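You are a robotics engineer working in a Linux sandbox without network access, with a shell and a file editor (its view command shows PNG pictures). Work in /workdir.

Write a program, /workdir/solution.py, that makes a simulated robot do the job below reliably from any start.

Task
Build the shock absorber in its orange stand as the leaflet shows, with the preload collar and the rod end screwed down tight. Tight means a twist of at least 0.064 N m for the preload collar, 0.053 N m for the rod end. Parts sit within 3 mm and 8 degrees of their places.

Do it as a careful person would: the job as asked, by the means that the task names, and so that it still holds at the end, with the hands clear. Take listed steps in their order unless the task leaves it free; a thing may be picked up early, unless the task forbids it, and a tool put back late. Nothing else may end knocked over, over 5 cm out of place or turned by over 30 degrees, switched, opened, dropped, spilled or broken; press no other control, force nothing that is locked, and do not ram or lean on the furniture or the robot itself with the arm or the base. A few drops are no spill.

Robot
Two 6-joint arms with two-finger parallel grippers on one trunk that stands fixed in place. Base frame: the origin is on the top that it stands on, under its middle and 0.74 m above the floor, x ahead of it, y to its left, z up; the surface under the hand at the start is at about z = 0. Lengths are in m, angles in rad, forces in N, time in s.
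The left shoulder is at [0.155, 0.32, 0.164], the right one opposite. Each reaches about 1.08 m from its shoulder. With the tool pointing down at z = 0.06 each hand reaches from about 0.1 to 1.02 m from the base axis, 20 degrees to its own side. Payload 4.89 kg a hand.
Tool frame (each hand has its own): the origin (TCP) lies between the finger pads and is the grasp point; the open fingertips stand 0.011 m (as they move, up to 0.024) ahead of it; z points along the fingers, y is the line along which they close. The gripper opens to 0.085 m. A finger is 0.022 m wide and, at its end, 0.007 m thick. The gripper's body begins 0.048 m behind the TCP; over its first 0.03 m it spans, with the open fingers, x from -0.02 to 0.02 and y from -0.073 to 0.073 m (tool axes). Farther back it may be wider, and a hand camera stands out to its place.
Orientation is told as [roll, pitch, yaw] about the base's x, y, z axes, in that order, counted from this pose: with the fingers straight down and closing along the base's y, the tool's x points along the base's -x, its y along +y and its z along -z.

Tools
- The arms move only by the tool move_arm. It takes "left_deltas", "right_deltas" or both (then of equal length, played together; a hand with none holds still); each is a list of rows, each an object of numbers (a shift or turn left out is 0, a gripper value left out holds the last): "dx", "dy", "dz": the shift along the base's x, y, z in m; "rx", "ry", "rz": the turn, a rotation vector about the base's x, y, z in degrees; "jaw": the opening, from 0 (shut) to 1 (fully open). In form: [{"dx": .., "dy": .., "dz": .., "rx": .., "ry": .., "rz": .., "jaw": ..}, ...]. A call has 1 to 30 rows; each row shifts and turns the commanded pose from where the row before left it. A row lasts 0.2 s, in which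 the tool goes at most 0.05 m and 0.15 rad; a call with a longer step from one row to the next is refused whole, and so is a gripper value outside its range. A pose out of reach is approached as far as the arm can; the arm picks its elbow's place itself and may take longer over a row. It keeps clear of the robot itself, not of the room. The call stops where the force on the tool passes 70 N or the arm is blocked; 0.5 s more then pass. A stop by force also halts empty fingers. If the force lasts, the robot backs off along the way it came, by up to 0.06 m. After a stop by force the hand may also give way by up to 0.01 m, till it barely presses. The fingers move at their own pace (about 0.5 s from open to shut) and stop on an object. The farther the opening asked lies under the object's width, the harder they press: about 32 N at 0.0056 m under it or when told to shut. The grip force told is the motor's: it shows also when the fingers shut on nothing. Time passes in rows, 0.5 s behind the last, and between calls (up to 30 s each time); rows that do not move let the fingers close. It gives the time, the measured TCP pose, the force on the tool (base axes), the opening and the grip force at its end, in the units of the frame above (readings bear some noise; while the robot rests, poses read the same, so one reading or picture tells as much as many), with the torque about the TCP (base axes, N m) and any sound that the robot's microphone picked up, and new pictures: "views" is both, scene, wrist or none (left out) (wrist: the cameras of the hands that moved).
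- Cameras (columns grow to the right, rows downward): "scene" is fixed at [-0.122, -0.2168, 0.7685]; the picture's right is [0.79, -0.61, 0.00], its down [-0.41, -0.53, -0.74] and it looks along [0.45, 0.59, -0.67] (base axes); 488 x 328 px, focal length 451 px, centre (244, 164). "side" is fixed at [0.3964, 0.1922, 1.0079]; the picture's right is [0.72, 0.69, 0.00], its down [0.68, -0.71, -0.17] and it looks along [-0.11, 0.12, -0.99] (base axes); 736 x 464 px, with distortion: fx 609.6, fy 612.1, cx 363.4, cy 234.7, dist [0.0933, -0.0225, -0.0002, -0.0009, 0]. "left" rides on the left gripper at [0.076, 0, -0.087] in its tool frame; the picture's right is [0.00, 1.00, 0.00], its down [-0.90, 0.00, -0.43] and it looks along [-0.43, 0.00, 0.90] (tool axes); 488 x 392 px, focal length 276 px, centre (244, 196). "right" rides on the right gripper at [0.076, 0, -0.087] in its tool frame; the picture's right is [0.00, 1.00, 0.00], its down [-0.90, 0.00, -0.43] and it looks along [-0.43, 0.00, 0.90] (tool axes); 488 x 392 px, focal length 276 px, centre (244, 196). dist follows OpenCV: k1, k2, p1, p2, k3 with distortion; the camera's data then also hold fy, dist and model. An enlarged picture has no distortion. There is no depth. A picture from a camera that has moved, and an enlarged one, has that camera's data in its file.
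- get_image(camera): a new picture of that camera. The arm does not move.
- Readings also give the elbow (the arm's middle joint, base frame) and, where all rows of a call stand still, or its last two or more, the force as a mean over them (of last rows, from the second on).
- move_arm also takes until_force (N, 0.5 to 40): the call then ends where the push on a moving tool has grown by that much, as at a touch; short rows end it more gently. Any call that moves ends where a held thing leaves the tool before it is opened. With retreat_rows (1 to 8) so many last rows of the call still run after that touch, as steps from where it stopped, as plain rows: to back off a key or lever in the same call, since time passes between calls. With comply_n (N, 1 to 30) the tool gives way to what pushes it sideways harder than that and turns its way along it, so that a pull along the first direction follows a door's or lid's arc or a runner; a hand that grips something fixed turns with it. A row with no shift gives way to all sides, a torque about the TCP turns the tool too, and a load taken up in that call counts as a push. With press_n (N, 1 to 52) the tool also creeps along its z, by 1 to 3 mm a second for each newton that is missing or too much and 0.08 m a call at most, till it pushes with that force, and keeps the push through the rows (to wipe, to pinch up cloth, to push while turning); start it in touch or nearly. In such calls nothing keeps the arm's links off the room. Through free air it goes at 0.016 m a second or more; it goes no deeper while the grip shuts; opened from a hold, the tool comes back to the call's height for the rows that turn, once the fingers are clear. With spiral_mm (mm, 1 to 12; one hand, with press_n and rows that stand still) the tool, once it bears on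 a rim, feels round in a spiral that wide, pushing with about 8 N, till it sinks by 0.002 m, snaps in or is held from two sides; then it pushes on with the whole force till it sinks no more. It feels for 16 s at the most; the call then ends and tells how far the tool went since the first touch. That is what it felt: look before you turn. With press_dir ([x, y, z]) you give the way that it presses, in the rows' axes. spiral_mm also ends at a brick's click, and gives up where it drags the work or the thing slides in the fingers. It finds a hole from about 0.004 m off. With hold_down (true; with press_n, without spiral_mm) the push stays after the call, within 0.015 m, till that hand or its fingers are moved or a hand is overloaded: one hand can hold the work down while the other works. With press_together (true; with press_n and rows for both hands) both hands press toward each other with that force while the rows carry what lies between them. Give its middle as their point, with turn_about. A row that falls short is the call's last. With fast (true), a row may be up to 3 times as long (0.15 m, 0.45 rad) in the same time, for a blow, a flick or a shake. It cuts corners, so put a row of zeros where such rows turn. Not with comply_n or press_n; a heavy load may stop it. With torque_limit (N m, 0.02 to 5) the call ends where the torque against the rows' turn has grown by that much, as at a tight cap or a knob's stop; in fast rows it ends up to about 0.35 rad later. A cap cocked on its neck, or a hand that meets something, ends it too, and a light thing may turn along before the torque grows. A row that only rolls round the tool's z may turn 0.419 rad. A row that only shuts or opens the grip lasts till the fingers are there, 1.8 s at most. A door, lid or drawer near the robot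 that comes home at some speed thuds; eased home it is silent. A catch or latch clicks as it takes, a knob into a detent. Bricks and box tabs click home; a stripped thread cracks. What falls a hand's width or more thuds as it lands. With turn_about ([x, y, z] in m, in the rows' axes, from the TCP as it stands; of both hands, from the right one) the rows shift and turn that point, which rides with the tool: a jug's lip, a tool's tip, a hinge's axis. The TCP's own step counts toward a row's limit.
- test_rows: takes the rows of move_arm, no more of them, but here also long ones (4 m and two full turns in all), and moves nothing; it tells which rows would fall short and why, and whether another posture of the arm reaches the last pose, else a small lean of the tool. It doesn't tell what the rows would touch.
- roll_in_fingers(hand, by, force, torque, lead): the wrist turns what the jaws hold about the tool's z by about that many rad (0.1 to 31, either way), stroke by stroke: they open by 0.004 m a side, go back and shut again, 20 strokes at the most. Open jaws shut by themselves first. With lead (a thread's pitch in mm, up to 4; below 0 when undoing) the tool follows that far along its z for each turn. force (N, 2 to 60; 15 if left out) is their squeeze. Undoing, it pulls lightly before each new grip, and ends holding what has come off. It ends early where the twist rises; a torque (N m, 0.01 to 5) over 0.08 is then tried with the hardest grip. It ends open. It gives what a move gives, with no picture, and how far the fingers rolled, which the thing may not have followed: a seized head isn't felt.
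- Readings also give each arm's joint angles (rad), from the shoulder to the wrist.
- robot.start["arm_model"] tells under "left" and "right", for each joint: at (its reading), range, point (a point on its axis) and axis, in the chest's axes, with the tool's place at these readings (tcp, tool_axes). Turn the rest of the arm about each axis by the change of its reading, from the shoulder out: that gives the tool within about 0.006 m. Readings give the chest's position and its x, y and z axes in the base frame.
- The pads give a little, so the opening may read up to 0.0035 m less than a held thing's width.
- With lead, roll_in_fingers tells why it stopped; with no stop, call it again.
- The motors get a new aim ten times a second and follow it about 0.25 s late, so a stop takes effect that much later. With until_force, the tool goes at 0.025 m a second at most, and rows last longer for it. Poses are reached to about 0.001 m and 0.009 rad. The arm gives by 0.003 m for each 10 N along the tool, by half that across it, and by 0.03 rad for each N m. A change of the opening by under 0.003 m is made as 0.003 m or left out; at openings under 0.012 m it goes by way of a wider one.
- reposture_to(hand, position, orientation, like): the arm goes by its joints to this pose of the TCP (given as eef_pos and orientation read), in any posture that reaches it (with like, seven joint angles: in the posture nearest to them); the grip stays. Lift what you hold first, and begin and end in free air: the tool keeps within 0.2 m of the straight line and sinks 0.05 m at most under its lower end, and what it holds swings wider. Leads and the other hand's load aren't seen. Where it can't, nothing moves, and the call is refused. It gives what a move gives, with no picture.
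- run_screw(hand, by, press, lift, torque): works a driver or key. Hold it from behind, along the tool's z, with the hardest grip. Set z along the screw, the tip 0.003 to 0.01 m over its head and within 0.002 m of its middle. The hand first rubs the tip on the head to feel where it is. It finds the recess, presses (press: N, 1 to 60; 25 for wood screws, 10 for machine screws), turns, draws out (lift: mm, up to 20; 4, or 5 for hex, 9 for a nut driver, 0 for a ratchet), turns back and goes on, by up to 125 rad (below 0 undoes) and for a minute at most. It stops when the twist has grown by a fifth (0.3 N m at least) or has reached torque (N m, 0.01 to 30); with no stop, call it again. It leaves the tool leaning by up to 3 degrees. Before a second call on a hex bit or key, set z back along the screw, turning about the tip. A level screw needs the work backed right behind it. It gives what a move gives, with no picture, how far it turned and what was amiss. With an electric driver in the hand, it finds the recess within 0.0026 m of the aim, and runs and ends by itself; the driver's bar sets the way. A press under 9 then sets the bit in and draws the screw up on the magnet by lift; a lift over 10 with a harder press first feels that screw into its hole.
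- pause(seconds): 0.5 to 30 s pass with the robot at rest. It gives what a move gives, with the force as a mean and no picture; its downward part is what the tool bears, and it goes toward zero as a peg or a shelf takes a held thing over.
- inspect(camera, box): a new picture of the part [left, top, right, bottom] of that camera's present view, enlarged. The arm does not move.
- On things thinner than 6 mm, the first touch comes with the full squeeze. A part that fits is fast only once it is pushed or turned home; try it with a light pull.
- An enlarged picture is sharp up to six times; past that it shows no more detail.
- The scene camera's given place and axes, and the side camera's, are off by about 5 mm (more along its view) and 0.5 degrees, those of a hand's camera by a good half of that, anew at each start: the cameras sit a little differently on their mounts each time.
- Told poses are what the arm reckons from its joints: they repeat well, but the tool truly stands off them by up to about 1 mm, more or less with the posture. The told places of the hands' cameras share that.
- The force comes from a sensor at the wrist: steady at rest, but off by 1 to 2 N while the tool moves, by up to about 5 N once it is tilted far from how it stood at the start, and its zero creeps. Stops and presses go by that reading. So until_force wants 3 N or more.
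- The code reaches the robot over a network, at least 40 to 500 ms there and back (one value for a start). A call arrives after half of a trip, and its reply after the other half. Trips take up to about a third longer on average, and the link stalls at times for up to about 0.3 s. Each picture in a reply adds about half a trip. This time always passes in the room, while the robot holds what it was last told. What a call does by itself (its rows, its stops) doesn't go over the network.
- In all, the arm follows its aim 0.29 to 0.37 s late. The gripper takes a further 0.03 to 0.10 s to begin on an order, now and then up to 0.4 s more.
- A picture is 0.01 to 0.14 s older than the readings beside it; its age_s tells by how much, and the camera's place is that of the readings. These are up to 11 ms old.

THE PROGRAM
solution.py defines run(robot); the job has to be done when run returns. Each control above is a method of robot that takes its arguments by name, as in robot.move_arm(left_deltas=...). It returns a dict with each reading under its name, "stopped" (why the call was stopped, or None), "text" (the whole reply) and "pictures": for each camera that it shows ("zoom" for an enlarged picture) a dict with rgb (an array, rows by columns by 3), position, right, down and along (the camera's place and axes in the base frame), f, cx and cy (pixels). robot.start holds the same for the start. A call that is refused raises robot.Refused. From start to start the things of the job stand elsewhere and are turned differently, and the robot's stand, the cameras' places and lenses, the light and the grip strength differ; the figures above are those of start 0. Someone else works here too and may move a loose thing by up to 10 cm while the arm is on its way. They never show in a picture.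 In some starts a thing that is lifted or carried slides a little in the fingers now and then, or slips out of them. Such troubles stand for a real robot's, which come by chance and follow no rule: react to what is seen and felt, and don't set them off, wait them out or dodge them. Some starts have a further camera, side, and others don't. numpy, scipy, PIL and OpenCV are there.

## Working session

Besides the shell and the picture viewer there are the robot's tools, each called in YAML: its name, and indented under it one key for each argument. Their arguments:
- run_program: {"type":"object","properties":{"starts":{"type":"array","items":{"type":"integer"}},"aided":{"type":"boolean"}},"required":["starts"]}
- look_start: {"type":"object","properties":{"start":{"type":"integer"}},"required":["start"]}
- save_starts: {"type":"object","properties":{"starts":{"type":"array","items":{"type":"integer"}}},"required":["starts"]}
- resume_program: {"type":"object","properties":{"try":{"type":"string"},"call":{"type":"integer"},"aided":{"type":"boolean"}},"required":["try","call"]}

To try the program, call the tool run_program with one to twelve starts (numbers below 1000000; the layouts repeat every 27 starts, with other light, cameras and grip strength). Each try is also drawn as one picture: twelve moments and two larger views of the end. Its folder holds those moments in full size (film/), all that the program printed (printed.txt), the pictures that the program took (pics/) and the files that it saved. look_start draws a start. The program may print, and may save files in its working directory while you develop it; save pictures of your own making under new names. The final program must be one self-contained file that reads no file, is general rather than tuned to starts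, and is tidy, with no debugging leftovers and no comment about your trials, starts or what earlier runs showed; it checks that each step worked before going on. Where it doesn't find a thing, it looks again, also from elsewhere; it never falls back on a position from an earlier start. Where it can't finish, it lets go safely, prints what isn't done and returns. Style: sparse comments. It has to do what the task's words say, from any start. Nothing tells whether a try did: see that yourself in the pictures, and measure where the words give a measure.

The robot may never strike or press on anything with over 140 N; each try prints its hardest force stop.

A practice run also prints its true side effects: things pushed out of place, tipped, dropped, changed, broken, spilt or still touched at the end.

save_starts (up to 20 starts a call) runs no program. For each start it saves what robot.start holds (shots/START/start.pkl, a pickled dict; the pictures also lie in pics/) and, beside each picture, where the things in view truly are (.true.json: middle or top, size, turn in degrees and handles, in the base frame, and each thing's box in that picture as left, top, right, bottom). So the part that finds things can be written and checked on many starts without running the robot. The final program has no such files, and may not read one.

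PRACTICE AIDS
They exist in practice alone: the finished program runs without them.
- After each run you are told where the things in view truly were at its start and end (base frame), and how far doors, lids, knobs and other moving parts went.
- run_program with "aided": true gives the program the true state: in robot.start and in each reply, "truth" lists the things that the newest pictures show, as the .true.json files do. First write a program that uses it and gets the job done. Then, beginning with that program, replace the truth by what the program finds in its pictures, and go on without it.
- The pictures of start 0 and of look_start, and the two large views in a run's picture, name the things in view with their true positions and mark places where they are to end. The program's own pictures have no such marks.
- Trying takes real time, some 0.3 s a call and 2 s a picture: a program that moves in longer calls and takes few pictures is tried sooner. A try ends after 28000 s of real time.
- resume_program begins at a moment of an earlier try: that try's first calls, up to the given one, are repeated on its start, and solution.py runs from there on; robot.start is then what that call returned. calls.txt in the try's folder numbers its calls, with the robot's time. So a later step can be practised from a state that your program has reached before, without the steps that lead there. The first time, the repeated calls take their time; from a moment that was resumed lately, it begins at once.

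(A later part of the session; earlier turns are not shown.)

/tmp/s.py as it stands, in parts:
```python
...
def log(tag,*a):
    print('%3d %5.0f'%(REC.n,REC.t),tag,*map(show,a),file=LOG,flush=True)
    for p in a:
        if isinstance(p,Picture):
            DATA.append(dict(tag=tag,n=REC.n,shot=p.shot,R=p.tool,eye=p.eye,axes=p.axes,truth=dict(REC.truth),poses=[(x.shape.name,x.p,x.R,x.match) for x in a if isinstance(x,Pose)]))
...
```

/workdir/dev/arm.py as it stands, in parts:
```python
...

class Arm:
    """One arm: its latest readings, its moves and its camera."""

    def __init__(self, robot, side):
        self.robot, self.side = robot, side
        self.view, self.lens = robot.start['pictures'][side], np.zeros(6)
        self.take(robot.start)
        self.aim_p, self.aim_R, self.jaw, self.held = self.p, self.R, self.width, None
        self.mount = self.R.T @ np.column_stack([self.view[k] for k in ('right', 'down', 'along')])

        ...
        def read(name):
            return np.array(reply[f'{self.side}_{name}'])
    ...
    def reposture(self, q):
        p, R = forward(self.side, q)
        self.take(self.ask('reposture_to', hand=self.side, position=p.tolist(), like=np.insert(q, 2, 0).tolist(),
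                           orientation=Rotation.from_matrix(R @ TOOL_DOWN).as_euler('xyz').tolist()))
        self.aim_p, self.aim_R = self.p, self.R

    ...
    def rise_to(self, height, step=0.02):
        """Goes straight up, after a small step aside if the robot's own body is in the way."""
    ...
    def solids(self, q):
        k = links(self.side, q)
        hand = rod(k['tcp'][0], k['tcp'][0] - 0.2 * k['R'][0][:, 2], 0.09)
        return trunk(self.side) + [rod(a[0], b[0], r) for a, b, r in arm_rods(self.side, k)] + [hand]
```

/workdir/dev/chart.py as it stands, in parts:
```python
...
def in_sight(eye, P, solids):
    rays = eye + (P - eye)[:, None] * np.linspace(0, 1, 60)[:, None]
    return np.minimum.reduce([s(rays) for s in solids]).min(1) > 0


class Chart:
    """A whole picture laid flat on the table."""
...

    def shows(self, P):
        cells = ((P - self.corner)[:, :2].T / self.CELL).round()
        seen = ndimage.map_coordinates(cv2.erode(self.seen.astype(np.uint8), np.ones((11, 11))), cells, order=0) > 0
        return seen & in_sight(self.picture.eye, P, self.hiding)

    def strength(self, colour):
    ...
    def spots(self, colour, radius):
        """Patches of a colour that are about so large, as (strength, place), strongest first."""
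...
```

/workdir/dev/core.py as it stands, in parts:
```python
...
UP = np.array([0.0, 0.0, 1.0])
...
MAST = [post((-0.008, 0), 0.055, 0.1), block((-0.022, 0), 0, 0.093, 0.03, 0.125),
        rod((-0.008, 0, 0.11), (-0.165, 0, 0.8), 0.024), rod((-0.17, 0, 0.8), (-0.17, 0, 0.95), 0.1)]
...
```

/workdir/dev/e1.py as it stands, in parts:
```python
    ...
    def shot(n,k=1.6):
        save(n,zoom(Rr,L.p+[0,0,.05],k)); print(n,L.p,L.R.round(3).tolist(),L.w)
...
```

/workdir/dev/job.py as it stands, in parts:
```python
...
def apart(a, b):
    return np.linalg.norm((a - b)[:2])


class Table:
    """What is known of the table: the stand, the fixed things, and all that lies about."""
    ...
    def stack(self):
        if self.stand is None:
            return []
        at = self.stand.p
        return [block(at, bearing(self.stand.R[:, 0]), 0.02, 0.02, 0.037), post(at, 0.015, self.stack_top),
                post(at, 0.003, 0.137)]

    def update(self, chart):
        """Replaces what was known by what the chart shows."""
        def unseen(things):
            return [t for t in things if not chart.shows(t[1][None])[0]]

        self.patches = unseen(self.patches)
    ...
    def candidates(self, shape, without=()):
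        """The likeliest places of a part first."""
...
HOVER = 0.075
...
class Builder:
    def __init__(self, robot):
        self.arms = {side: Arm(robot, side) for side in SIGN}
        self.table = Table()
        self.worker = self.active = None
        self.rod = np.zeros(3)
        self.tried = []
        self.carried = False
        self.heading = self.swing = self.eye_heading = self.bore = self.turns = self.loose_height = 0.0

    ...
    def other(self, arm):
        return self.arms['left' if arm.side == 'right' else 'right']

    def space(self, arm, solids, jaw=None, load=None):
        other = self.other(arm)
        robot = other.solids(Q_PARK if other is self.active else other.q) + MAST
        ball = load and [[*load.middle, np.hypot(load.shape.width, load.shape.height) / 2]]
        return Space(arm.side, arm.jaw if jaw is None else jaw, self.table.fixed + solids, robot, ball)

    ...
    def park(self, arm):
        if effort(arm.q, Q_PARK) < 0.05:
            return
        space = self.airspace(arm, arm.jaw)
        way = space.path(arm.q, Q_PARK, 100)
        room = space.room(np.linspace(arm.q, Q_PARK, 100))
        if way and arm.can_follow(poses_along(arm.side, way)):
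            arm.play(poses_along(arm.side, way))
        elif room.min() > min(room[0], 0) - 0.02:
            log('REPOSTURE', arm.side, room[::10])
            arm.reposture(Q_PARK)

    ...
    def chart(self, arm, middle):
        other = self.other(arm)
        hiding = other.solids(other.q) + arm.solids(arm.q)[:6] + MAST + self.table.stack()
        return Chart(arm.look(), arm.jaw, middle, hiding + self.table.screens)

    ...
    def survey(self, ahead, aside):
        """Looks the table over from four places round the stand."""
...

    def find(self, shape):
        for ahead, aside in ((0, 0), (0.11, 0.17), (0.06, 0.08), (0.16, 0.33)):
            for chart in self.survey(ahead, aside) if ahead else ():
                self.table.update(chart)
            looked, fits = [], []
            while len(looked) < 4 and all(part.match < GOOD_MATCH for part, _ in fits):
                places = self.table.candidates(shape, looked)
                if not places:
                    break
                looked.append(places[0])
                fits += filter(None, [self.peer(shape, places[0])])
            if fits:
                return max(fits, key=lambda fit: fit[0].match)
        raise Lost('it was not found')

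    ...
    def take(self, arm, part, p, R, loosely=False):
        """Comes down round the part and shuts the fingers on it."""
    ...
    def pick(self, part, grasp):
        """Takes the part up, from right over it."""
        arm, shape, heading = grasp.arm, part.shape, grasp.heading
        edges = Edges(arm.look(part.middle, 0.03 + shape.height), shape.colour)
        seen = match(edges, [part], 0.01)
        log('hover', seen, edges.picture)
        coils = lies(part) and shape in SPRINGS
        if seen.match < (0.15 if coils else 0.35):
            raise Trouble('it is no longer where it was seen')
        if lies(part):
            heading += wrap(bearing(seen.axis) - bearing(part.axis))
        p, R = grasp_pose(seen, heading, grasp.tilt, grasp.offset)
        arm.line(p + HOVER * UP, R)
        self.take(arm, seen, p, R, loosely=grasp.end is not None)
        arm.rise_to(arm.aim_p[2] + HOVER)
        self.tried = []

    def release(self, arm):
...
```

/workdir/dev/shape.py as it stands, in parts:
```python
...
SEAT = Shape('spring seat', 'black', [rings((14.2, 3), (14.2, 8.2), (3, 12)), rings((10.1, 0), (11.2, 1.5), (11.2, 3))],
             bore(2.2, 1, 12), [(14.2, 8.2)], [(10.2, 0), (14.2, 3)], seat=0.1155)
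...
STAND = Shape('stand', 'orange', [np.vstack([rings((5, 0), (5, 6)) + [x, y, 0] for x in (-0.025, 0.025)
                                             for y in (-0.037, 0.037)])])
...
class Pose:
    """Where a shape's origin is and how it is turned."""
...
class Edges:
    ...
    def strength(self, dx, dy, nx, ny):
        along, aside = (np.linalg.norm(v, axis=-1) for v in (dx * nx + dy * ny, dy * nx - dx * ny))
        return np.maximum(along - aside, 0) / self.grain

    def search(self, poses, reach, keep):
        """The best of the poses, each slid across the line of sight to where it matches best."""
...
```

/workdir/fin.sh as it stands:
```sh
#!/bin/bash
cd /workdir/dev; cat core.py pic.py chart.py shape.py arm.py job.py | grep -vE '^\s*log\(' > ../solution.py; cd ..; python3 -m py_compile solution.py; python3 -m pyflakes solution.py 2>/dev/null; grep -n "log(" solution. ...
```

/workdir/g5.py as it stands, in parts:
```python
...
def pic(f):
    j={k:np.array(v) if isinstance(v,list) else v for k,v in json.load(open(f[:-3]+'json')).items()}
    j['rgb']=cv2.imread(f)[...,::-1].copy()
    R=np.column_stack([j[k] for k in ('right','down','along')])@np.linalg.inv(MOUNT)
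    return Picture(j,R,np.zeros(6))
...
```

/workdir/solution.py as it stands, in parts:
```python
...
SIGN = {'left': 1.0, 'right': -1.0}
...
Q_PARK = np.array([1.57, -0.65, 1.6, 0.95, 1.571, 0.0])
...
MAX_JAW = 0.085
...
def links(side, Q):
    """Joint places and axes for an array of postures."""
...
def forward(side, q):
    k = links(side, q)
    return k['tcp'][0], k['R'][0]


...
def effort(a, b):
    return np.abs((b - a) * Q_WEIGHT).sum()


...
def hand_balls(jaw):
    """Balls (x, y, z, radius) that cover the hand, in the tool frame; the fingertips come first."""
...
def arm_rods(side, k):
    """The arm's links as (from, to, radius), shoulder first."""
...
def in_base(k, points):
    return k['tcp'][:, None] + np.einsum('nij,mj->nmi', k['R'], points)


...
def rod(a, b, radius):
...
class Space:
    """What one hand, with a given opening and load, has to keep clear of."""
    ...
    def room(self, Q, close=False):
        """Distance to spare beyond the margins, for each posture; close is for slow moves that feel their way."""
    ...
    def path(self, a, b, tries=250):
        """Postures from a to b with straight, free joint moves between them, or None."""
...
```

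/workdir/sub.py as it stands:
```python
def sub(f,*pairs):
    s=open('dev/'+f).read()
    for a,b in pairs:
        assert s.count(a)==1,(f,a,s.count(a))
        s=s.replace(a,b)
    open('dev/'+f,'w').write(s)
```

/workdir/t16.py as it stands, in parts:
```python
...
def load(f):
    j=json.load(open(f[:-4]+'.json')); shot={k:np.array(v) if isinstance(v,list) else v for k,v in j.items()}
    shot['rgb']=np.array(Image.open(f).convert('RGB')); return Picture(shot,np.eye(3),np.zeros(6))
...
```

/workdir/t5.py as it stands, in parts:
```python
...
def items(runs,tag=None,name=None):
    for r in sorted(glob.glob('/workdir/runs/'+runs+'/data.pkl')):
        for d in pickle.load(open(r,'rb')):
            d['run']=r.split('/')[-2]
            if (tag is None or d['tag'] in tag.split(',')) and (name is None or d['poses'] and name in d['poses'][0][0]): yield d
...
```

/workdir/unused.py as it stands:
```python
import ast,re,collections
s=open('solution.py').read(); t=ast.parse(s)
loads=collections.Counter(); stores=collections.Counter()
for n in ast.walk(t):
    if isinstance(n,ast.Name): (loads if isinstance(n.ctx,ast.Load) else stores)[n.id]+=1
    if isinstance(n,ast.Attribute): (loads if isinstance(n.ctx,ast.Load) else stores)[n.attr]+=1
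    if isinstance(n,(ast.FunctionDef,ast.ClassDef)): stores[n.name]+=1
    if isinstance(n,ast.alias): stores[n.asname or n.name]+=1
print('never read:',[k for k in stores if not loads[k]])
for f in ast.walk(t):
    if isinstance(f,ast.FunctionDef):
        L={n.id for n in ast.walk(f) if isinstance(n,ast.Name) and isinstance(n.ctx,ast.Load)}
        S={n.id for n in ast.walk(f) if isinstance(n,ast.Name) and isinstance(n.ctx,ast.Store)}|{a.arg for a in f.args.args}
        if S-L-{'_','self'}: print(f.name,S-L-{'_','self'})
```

View /workdir/m.png

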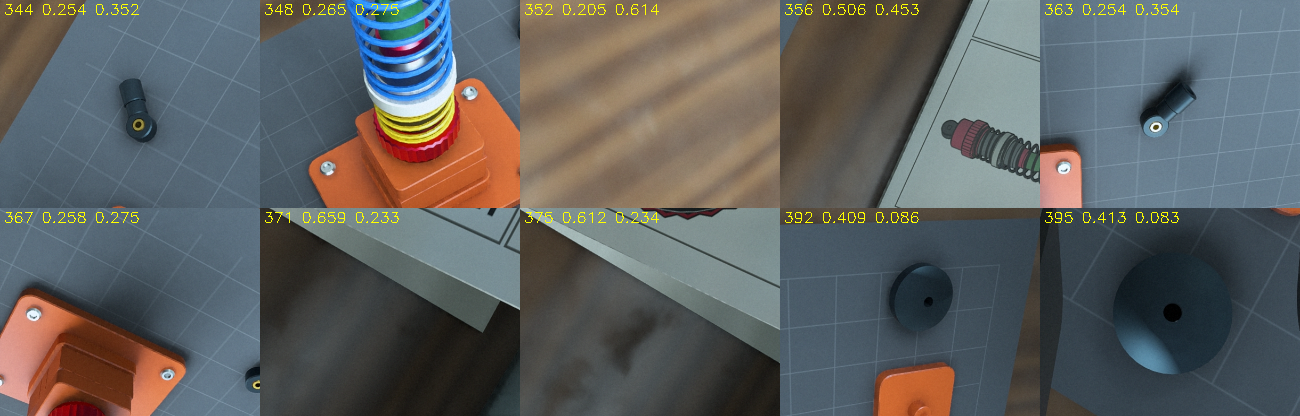

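```bash
cd /workdir && cat > g9.py <<'EOF'
from g5 import *
d=sys.argv[1]; T=np.array([float(sys.argv[2]),float(sys.argv[3]),0]); St=np.array([float(sys.argv[4]),float(sys.argv[5]),0])
ims=[]
for f in sorted(glob.glob(d+'/pics/*_right.png')+glob.glob(d+'/pics/*_left.png')):
    if '/000_' in f: continue
    P=pic(f); ch=Chart(P,.04,St,MAST)
    sh=ch.shows((T+.006*UP)[None])[0]
    sp=ch.spots('black',SEAT.width/2)
    mine=[round(float(v),3) for v,p in sp if apart(p,T)<.015]
    c=((T-ch.corner)[:2]/ch.CELL).astype(int)
    print(f[-13:],sh,mine,[round(float(v),3) for v,p in sp[:4]],ch.rgb[c[0]-5:c[0]+5,c[1]-5:c[1]+5].mean((0,1)).round(),ch.ground[c[0],c[1]]-8)
    if sh:
        s=ch.strength('black')
        a=ch.rgb[c[0]-30:c[0]+30,c[1]-30:c[1]+30,::-1]; b=np.repeat((s[c[0]-30:c[0]+30,c[1]-30:c[1]+30,None]*255).astype(np.uint8),3,2)
        im=cv2.resize(np.vstack([a,b]),None,fx=2.5,fy=2.5); cv2.putText(im,f[-13:-10],(3,14),0,.5,(0,255,255),1); ims.append(im)
cv2.imwrite('m.png',np.hstack(ims[:9]))
EOF
python3 g9.py runs/078_start192 0.415 0.083 0.3 0.27
```

```text
007_right.png True [0.274] [0.347, 0.347, 0.311, 0.294] [37. 57. 71.] [ 76.  90. 101.]
012_right.png True [0.29] [0.378, 0.368, 0.347, 0.333] [32. 47. 56.] [74. 88. 99.]
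016_right.png True [0.305] [0.45, 0.305, 0.276, 0.227] [49. 72. 86.] [ 84. 100. 112.]
019_right.png True [0.35] [0.393, 0.391, 0.35, 0.306] [43. 57. 67.] [72. 87. 97.]
023_right.png False [] [0.415, 0.329, 0.286, 0.268] [ 87. 104. 121.] [ 87. 106. 120.]
056_right.png False [] [0.198, 0.126, 0.115, 0.091] [57. 70. 74.] [57. 70. 74.]
220_right.png False [] [0.125, 0.077, 0.05, 0.048] [36. 53. 63.] [70. 81. 87.]
251_right.png False [] [0.38, 0.076, 0.071, 0.055] [39. 55. 65.] [68. 78. 83.]
282_right.png False [] [0.189, 0.13, 0.105, 0.048] [48. 56. 59.] [69. 80. 85.]
312_right.png False [] [0.028, 0.027, 0.023, 0.023] [51. 55. 58.] [51. 55. 58.]
343_right.png False [] [0.188, 0.079, 0.062, 0.061] [49. 57. 61.] [55. 64. 67.]
347_right.png False [] [0.194, 0.06, 0.043, 0.022] [24. 27. 29.] [38. 43. 47.]
351_right.png False [] [0.035, 0.034, 0.025, 0.024] [45. 50. 52.] [45. 50. 52.]
355_right.png False [] [0.397, 0.334, 0.279, 0.272] [35. 42. 43.] [35. 42. 43.]
362_right.png False [] [0.265, 0.181, 0.036, 0.036] [102. 139. 161.] [ 96. 109. 113.]
366_right.png False [] [0.326, 0.198, 0.078, 0.058] [55. 73. 84.] [ 90. 104. 115.]
370_right.png False [] [0.298, 0.105, 0.04, 0.032] [71. 62. 52.] [74. 65. 54.]
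374_right.png False [] [0.328, 0.234, 0.183, 0.131] [73. 65. 53.] [74. 67. 57.]
378_right.png True [0.298] [0.39, 0.389, 0.364, 0.335] [33. 48. 57.] [ 76.  90. 102.]
381_right.png True [0.295] [0.295, 0.24, 0.209, 0.183] [43. 64. 76.] [73. 87. 97.]
385_right.png True [0.35] [0.358, 0.357, 0.35, 0.243] [45. 60. 71.] [ 76.  91. 102.]
388_right.png False [] [0.412, 0.326, 0.285, 0.264] [21. 29. 37.] [ 85. 102. 113.]
391_right.png True [0.324] [0.324, 0.049, 0.047, 0.039] [41. 59. 70.] [ 83.  99. 113.]
420_right.png True [] [0.09, 0.055, 0.054, 0.036] [ 89. 108. 123.] [ 88. 105. 119.]
424_right.png False [] [0.191, 0.188, 0.16, 0.077] [62. 72. 77.] [56. 65. 68.]
447_right.png False [] [0.197, 0.081, 0.072, 0.053] [ 89. 107. 121.] [69. 81. 86.]
```

View /workdir/m.png

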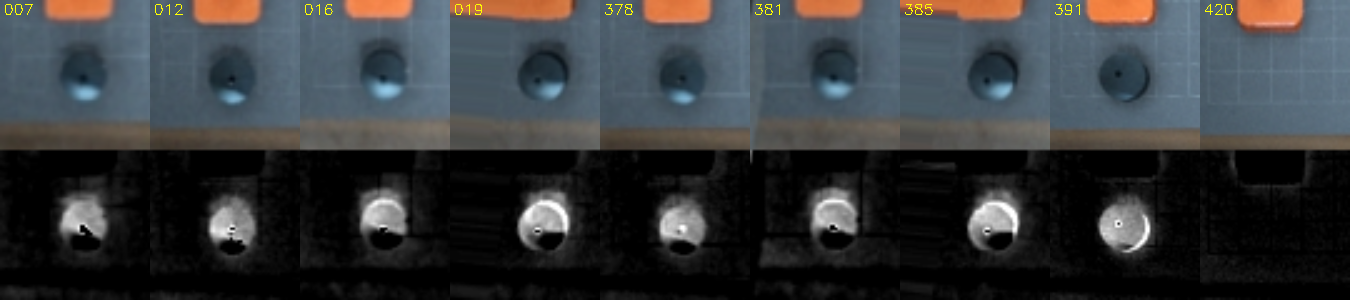

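```bash
cd /workdir && cat > g10.py <<'EOF'
from g5 import *
d='runs/078_start192'; T=np.array([.415,.083,0]); St=np.array([.3,.27,0])
t=Table(); t.stand=Pose(STAND,St)
for n,jaw,top in (('012',.085,.092),('016',.085,.092),('019',.085,.092),('023',.085,.092),('056',.0386,.092),('220',.0356,.092),('251',.0374,.092),('282',.022,.092),('312',.0356,.106),('343',.0374,.12)):
    t.stack_top=top
    ch=Chart(pic(f'{d}/pics/{n}_right.png'),jaw,St,MAST+t.stack())
    old=[(round(float(v),2),p[:2].round(4).tolist(),bool(ch.shows(p[None])[0])) for v,p in t.spots[SEAT] if apart(p,T)<.02]
    t.update(ch)
    print(n,'old',old,'now',[(round(float(v),2),p[:2].round(4).tolist()) for v,p in t.spots[SEAT] if apart(p,T)<.02],[c[:2].round(2).tolist() for c in t.candidates(SEAT)[:4]])
EOF
python3 g10.py
```

```text
012 old [] now [(0.29, [0.4125, 0.0855])] [[0.55, 0.29], [0.58, 0.35], [0.56, 0.41], [0.41, 0.09]]
016 old [(0.29, [0.4125, 0.0855], True)] now [(0.3, [0.405, 0.087])] [[0.58, 0.35], [0.4, 0.09], [0.56, 0.41], [0.59, 0.43]]
019 old [(0.3, [0.405, 0.087], True)] now [(0.35, [0.4065, 0.0945])] [[0.41, 0.09], [0.57, 0.38], [0.59, 0.38], [0.56, 0.3]]
023 old [(0.35, [0.4065, 0.0945], False)] now [(0.35, [0.4065, 0.0945])] [[0.57, 0.37], [0.41, 0.09], [0.59, 0.38], [0.56, 0.31]]
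056 old [(0.35, [0.4065, 0.0945], False)] now [(0.35, [0.4065, 0.0945])] [[0.57, 0.37], [0.41, 0.09], [0.59, 0.38], [0.56, 0.31]]
220 old [(0.35, [0.4065, 0.0945], False)] now [(0.35, [0.4065, 0.0945])] [[0.57, 0.37], [0.41, 0.09], [0.59, 0.38], [0.56, 0.31]]
251 old [(0.35, [0.4065, 0.0945], True)] now [] [[0.57, 0.37], [0.54, 0.3], [0.59, 0.38], [0.56, 0.31]]
282 old [] now [] [[0.57, 0.37], [0.54, 0.3], [0.59, 0.38], [0.56, 0.31]]
312 old [] now [] [[0.57, 0.37], [0.54, 0.3], [0.59, 0.38], [0.56, 0.31]]
343 old [] now [] [[0.57, 0.37], [0.54, 0.3], [0.59, 0.38], [0.56, 0.31]]
```

```bash
cd /workdir && cat dev/hook.py | head -42; grep -h "peer" runs/07[0-7]*/printed.txt | head -3; python3 - <<'EOF'
import glob,re,collections
rows=collections.defaultdict(list)
for f in sorted(glob.glob('runs/0[4-7][0-9]_*/printed.txt')):
    L=open(f).read().splitlines()
    for i,l in enumerate(L):
        if ' peer ' in l or l.startswith('peer'):
            m=re.search(r'<?(preload collar|short spring|spring coupler|bump stop|long spring|spring seat|rod end).*?m[ =]?(\d\.\d+)',l)
            if m: rows[m.group(1)].append((float(m.group(2)),f[5:17],l))
for k,v in rows.items():
    import numpy as np
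    a=np.array([x[0] for x in v]); print(k,len(a),np.histogram(a,[-1,.3,.36,.42,.47,.52,.6,2])[0])
EOF
```

```text
import pickle,time,traceback
np.set_printoptions(precision=4, suppress=True, linewidth=200)
class Rec:
    def __init__(s,robot): s.r=robot; s.start=robot.start; s.Refused=robot.Refused; s.truth={}; s.n=0; s.note(robot.start)
    def note(s,r):
        s.t=r.get('t',getattr(s,'t',0)); s.last=r
        for t in r.get('truth') or []:
            n=t['name']
            if n=='leaflet' and abs(t['yaw']+90)<.1 and t['centre'][0] in(0.619,0.569) and t['centre'][1]<-0.3: n='leaflet2'
            s.truth[n]=dict(t,n=s.n)
        for w in ('crack','thud','click'):
            if w in r.get('text',''): log('SOUND',[l for l in r['text'].splitlines() if w in l])
        if r.get('stopped') and 'as was asked' not in r['stopped']: log('STOP',r['stopped'][:150])
        return r
    def __getattr__(s,k):
        def f(**kw):
            s.n+=1; return s.note(getattr(s.r,k)(**kw))
        return f
DATA=[]; REC=None; LOG=None
def show(a):
    if isinstance(a,Pose):
        s='<%s %s ax %s m %.2f'%(a.shape.name,(a.middle*1000).round(1),a.axis.round(2),a.match)
        if a.shape is STAND: s+=' yaw %.1f'%np.degrees(bearing(a.R[:,0]))
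        t=REC.truth.get('shock body' if a.shape in (STAND,CAP,ROD_TIP) else a.shape.name)
        if t: s+=' err %s tilt %s%s'%(((a.middle-t['centre'])*1000).round(1)[:3 if a.shape in PARTS else 2],t['tilt'],'' if t['n']>=REC.n-1 else ' OLD')
        return s+'>'
    return '' if isinstance(a,Picture) else str(a)
def log(tag,*a):
    print('%3d %5.0f'%(REC.n,REC.t),tag,*map(show,a),file=LOG,flush=True)
    for p in a:
        if isinstance(p,Picture):
            DATA.append(dict(tag=tag,n=REC.n,shot=p.shot,R=p.tool,eye=p.eye,axes=p.axes,truth=dict(REC.truth),poses=[(x.shape.name,x.p,x.R,x.match) for x in a if isinstance(x,Pose)]))
real_run=run
def run(robot):
    global REC,LOG
    LOG=open('log.txt','w'); REC=Rec.__new__(Rec); REC.__init__(robot)
    try: (globals().get('experiment') or real_run)(REC)
    except Exception: traceback.print_exc(); print(traceback.format_exc()[-900:])
    pickle.dump(DATA,open('data.pkl','wb'))
    print('calls',REC.n,'t',REC.t,'cpu %.0f'%time.process_time())
```

```bash
cd /workdir && python3 - <<'EOF'
import glob,re,collections,numpy as np
rows=collections.defaultdict(list); fair=[]
for f in sorted(glob.glob('runs/0[4-7][0-9]_*/log.txt')):
    L=open(f).read().splitlines()
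    for i,l in enumerate(L):
        m=re.search(r' peer <([a-z ]+) \[.*? m (-?\d\.\d+)(.*)',l)
        if m:
            v=float(m.group(2)); rows[m.group(1)].append(v)
            if .42<v<.55: fair.append((f[5:17],l[:150]))
for k,v in rows.items(): print(k,len(v),np.histogram(v,[-1,.3,.36,.42,.47,.52,.6,2])[0])
for x in fair[-25:]: print(*x)
EOF
```

```text
preload collar 159 [ 41   1   0   0   1  13 103]
short spring 102 [14  0  0  0  2  7 79]
spring coupler 94 [10  2  0  0  1  0 81]
bump stop 138 [ 31   0   0   0   0   0 107]
long spring 130 [22  5  2  2  4 11 84]
spring seat 171 [14 22 12  3  3 18 99]
rod end 373 [143  18  22  14  22  56  98]
054_start67/ 596   900 peer <rod end [368.1 313.5   4.8] ax [ 0.96 -0.25 -0.08] m 0.45 err [  5.1  -3.5 -12.2] tilt 180 OLD> True 
054_start67/ 604   905 peer <rod end [446.7 180.5   5.8] ax [-0.94  0.32  0.06] m 0.50 err [  83.7 -136.5  -11.2] tilt 180 OLD> True 
054_start67/ 618   920 peer <rod end [364.9 322.7   4.8] ax [ 0.29  0.95 -0.08] m 0.54 err [  1.9   5.7 -12.2] tilt 180 OLD> True 
054_start67/ 637   951 peer <rod end [326.6 347.    4.8] ax [-0.93  0.36 -0.08] m 0.43 err [ 2.6 -1.  -9.2] tilt 180> True 
054_start67/ 677   994 peer <rod end [325.8 354.2   4.8] ax [ 0.23  0.97 -0.08] m 0.52 err [ 1.8  6.2 -9.2] tilt 180> True 
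054_start67/ 699  1016 peer <rod end [328.4 345.5   4.8] ax [ 0.97 -0.21 -0.08] m 0.45 err [ 4.4 -2.5 -9.2] tilt 180> True 
054_start67/ 721  1038 peer <rod end [317.4 349.    4.8] ax [-0.91  0.4  -0.08] m 0.48 err [-6.6  1.  -9.2] tilt 180> True 
054_start67/ 772  1106 peer <rod end [321.7 354.4   4.8] ax [-0.88  0.47 -0.08] m 0.50 err [-7.3  1.4 -9.2] tilt 180> True 
054_start68/ 312   646 peer <rod end [ 240.7 -131.4    4.8] ax [ 1.   -0.05 -0.08] m 0.50 err [-0.3  0.6 -0.2] tilt 95> True 
054_start68/ 360   721 peer <rod end [ 170.4 -227.2    4.8] ax [-0.99 -0.13 -0.08] m 0.53 err [ 0.4 -0.2 -0.2] tilt 95> True 
054_start69/ 327   570 peer <rod end [189.7  74.1   4.8] ax [ 0.21 -0.97 -0.08] m 0.47 err [ 0.7  0.1 -0.2] tilt 95> True 
054_start69/ 351   600 peer <rod end [189.4  73.9   4.8] ax [ 0.22 -0.97 -0.08] m 0.51 err [-0.6 -0.1 -0.2] tilt 95> True 
054_start69/ 375   625 peer <rod end [190.   74.    4.8] ax [ 0.16 -0.98 -0.08] m 0.50 err [-0.  -0.  -0.2] tilt 95> True 
054_start69/ 411   669 peer <rod end [190.4  73.6   4.8] ax [ 0.12 -0.99 -0.08] m 0.48 err [ 0.4 -0.4 -0.2] tilt 95> True 
054_start70/ 342   645 peer <rod end [380.3 435.7   4.8] ax [-0.63  0.77 -0.08] m 0.54 err [ 0.3  0.7 -0.2] tilt 95> True 
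062_start14/ 518   830 peer <rod end [ 333.7 -105.     8.3] ax [ 0.04 -1.   -0.03] m 0.45 err [136.7  63.    3.3] tilt 95> False 
070_start159 274   369 peer <rod end [208.4 259.1   4.8] ax [ 0.45 -0.89 -0.08] m 0.50 err [-0.6  0.1 -0.2] tilt 95> True 
070_start164 136   222 peer <spring coupler [ 198.4 -107.5   14.2] ax [0.94 0.34 0.  ] m 0.50 err [-6.6 -2.5  7.2] tilt 0> True 
071_start159 319   502 peer <rod end [208.1 259.3   4.8] ax [ 0.45 -0.89 -0.08] m 0.52 err [-0.9  0.3 -0.2] tilt 95> True 
071_start159 331   517 peer <rod end [279.2 488.2   4.8] ax [ 0.79  0.61 -0.08] m 0.43 err [ 70.2 229.2  -0.2] tilt 95> True 
071_start159 351   557 peer <rod end [208.3 258.9   4.8] ax [ 0.46 -0.89 -0.08] m 0.51 err [-0.7 -0.1 -0.2] tilt 95> True 
071_start164 204   387 peer <long spring [277.3 107.4  13.3] ax [0.54 0.84 0.  ] m 0.49 err [ 1.3  1.4 -0.7] tilt 90> True 
076_start166  91   152 peer <long spring [ 286.1 -104.5   13.3] ax [0.17 0.99 0.  ] m 0.51 err [-4.9 -2.5 -7.7] tilt 67> True 
077_start160 409   696 peer <rod end [423.7 215.9   4.8] ax [ 0.55  0.83 -0.08] m 0.51 err [ 0.7  0.9 -0.2] tilt 95> True 
077_start160 439   736 peer <rod end [365.1 273.6   4.8] ax [-1.   -0.01 -0.08] m 0.54 err [ 0.1  0.6 -0.2] tilt 95> True 
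```

```bash
cd /workdir && python3 - <<'EOF'
from sub import sub
sub('chart.py',("""    def shows(self, P):
        cells = ((P - self.corner)[:, :2].T / self.CELL).round()
        seen = ndimage.map_coordinates(cv2.erode(self.seen.astype(np.uint8), np.ones((11, 11))), cells, order=0) > 0
        return seen & in_sight(self.picture.eye, P, self.hiding)
""","""    def shows(self, P, margin=0.008):
        cells = ((P - self.corner)[:, :2].T / self.CELL).round()
        inner = cv2.erode(self.seen.astype(np.uint8), np.ones((2 * int(margin / self.CELL) + 1,) * 2))
        return (ndimage.map_coordinates(inner, cells, order=0) > 0) & in_sight(self.picture.eye, P, self.hiding)
"""))
sub('job.py',("""            return [t for t in things if not chart.shows(t[1][None])[0]]
""","""            return [t for t in things if not chart.shows(t[1][None], 0.023)[0]]
"""),
("""    def find(self, shape):
        for ahead, aside in ((0, 0), (0.11, 0.17), (0.06, 0.08), (0.16, 0.33)):
""","""    def find(self, shape):
        \"\"\"Looks for the part; after looks that led to no grip, it starts with a fresh survey.\"\"\"
        stages = np.roll([(0, 0), (0.11, 0.17), (0.06, 0.08), (0.16, 0.33)], -(self.searches // 2), 0)
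        self.searches += 1
        for ahead, aside in stages:
"""),
("""        self.tried = []
        self.carried = False
""","""        self.tried, self.searches = [], 0
        self.carried = False
"""),
("""        arm.rise_to(arm.aim_p[2] + HOVER)
        self.tried = []
""","""        arm.rise_to(arm.aim_p[2] + HOVER)
        self.tried, self.searches = [], 0
"""),
("other.solids(Q_PARK if","other.solids(other.parked if"),
("effort(arm.q, Q_PARK)","effort(arm.q, arm.parked)"),
("space.path(arm.q, Q_PARK, 100)","space.path(arm.q, arm.parked, 100)"),
("np.linspace(arm.q, Q_PARK, 100)","np.linspace(arm.q, arm.parked, 100)"),
("arm.reposture(Q_PARK)","arm.reposture(arm.parked)"))
sub('arm.py',("""class Arm:
""","""def parking(side, shots):
    \"\"\"A folded posture, out of the other arm's way and clear of the room's cameras.\"\"\"
    cameras = [rod(shot['position'], shot['position'], 0.04) for name, shot in shots.items() if name not in SIGN]
    Q = Q_PARK - np.outer([0, 0.2, 0.4, 0.6], [0, 0, 1, 1, 0, 0])
    return Q[np.minimum(Space(side, MAX_JAW, cameras + MAST, []).room(Q), 0).argmax()]


class Arm:
"""),
("""        self.take(robot.start)
""","""        self.parked = parking(side, robot.start['pictures'])
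        self.take(robot.start)
"""))
EOF
./fin.sh; python3 unused.py; python3 g10.py; cat > g8.py <<'EOF'
import glob,json,re
from solution import *
def dist(side,q,P):
    k=links(side,q)
    hand=in_base(k,hand_balls(.03)[:,:3])[0]
    d=min(rod(a[0],b[0],r)(P) for a,b,r in arm_rods(side,k))
    return min(d,(np.linalg.norm(hand-P,axis=1)-hand_balls(.03)[:,3]).min())
Q = Q_PARK - np.outer([0, 0.2, 0.4, 0.6], [0, 0, 1, 1, 0, 0])
print(Space('right',MAX_JAW,MAST,[]).room(Q),[forward('right',q)[0].round(2) for q in Q])
for d in sorted(glob.glob('runs/07[48]_start*'))+sorted(glob.glob('runs/06[369]_start*'))+sorted(glob.glob('runs/05[56]_start*')):
    sh={c:{'position':np.array(json.load(open(f))['position'])} for c in ('scene','side') for f in glob.glob(d+f'/pics/000_{c}.json')}
    for s in SIGN:
        q=parking(s,sh)
        if abs(q-Q_PARK).max()>0: print(d[5:],int(d.split('start')[1])%27,s,q[2].round(1),[(round(float(dist(s,Q_PARK,v['position'])),2),round(float(dist(s,q,v['position'])),2)) for v in sh.values()])
EOF
python3 g8.py
```

```text
 1629  9865 79636 solution.py
never read: ['run', '__init__', '_']
012 old [] now [(0.29, [0.4125, 0.0855])] [[0.55, 0.29], [0.58, 0.35], [0.56, 0.41], [0.41, 0.09]]
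016 old [(0.29, [0.4125, 0.0855], True)] now [(0.3, [0.405, 0.087])] [[0.58, 0.35], [0.4, 0.09], [0.56, 0.41], [0.59, 0.43]]
019 old [(0.3, [0.405, 0.087], True)] now [(0.3, [0.405, 0.087]), (0.35, [0.4065, 0.0945])] [[0.41, 0.09], [0.57, 0.38], [0.59, 0.38], [0.56, 0.3]]
023 old [(0.3, [0.405, 0.087], False), (0.35, [0.4065, 0.0945], False)] now [(0.3, [0.405, 0.087]), (0.35, [0.4065, 0.0945])] [[0.57, 0.37], [0.41, 0.09], [0.59, 0.38], [0.56, 0.31]]
056 old [(0.3, [0.405, 0.087], False), (0.35, [0.4065, 0.0945], False)] now [(0.3, [0.405, 0.087]), (0.35, [0.4065, 0.0945])] [[0.57, 0.37], [0.41, 0.09], [0.59, 0.38], [0.56, 0.31]]
220 old [(0.3, [0.405, 0.087], False), (0.35, [0.4065, 0.0945], False)] now [(0.3, [0.405, 0.087]), (0.35, [0.4065, 0.0945])] [[0.57, 0.37], [0.41, 0.09], [0.59, 0.38], [0.56, 0.31]]
251 old [(0.3, [0.405, 0.087], False), (0.35, [0.4065, 0.0945], True)] now [(0.3, [0.405, 0.087]), (0.35, [0.4065, 0.0945])] [[0.57, 0.37], [0.54, 0.3], [0.41, 0.09], [0.59, 0.38]]
282 old [(0.3, [0.405, 0.087], False), (0.35, [0.4065, 0.0945], False)] now [(0.3, [0.405, 0.087]), (0.35, [0.4065, 0.0945])] [[0.57, 0.37], [0.54, 0.3], [0.41, 0.09], [0.59, 0.38]]
312 old [(0.3, [0.405, 0.087], False), (0.35, [0.4065, 0.0945], False)] now [(0.3, [0.405, 0.087]), (0.35, [0.4065, 0.0945])] [[0.57, 0.37], [0.54, 0.3], [0.41, 0.09], [0.59, 0.38]]
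343 old [(0.3, [0.405, 0.087], False), (0.35, [0.4065, 0.0945], False)] now [(0.3, [0.405, 0.087]), (0.35, [0.4065, 0.0945])] [[0.57, 0.37], [0.54, 0.3], [0.41, 0.09], [0.59, 0.38]]
[0.05424806 0.05424806 0.05424806 0.05424806] [array([-0.07, -0.26,  0.49]), array([-0.07, -0.31,  0.55]), array([-0.07, -0.37,  0.59]), array([-0.07, -0.44,  0.63])]
074_start179 17 right 1.2 [(0.05, 0.07), (0.58, 0.62)]
074_start181 19 right 1.4 [(0.05, 0.08), (0.77, 0.79)]
078_start186 24 right 1.2 [(-0.02, 0.07), (0.61, 0.67)]
078_start189 0 right 1.0 [(-0.02, 0.11), (0.62, 0.73)]
063_start162 0 right 1.2 [(0.01, 0.09), (0.61, 0.66)]
055_start120 12 right 1.4 [(1.19, 1.23), (0.03, 0.06)]
```

```bash
cd /workdir && mkdir -p old/dev_079 && cp dev/{core,pic,chart,shape,arm,job,hook}.py old/dev_079/ && cp solution.py old/dev_079/solution_final.py && md5sum solution.py
```

```text
9eefb056aef472246ffd5b4e3b4d424a  solution.py
```

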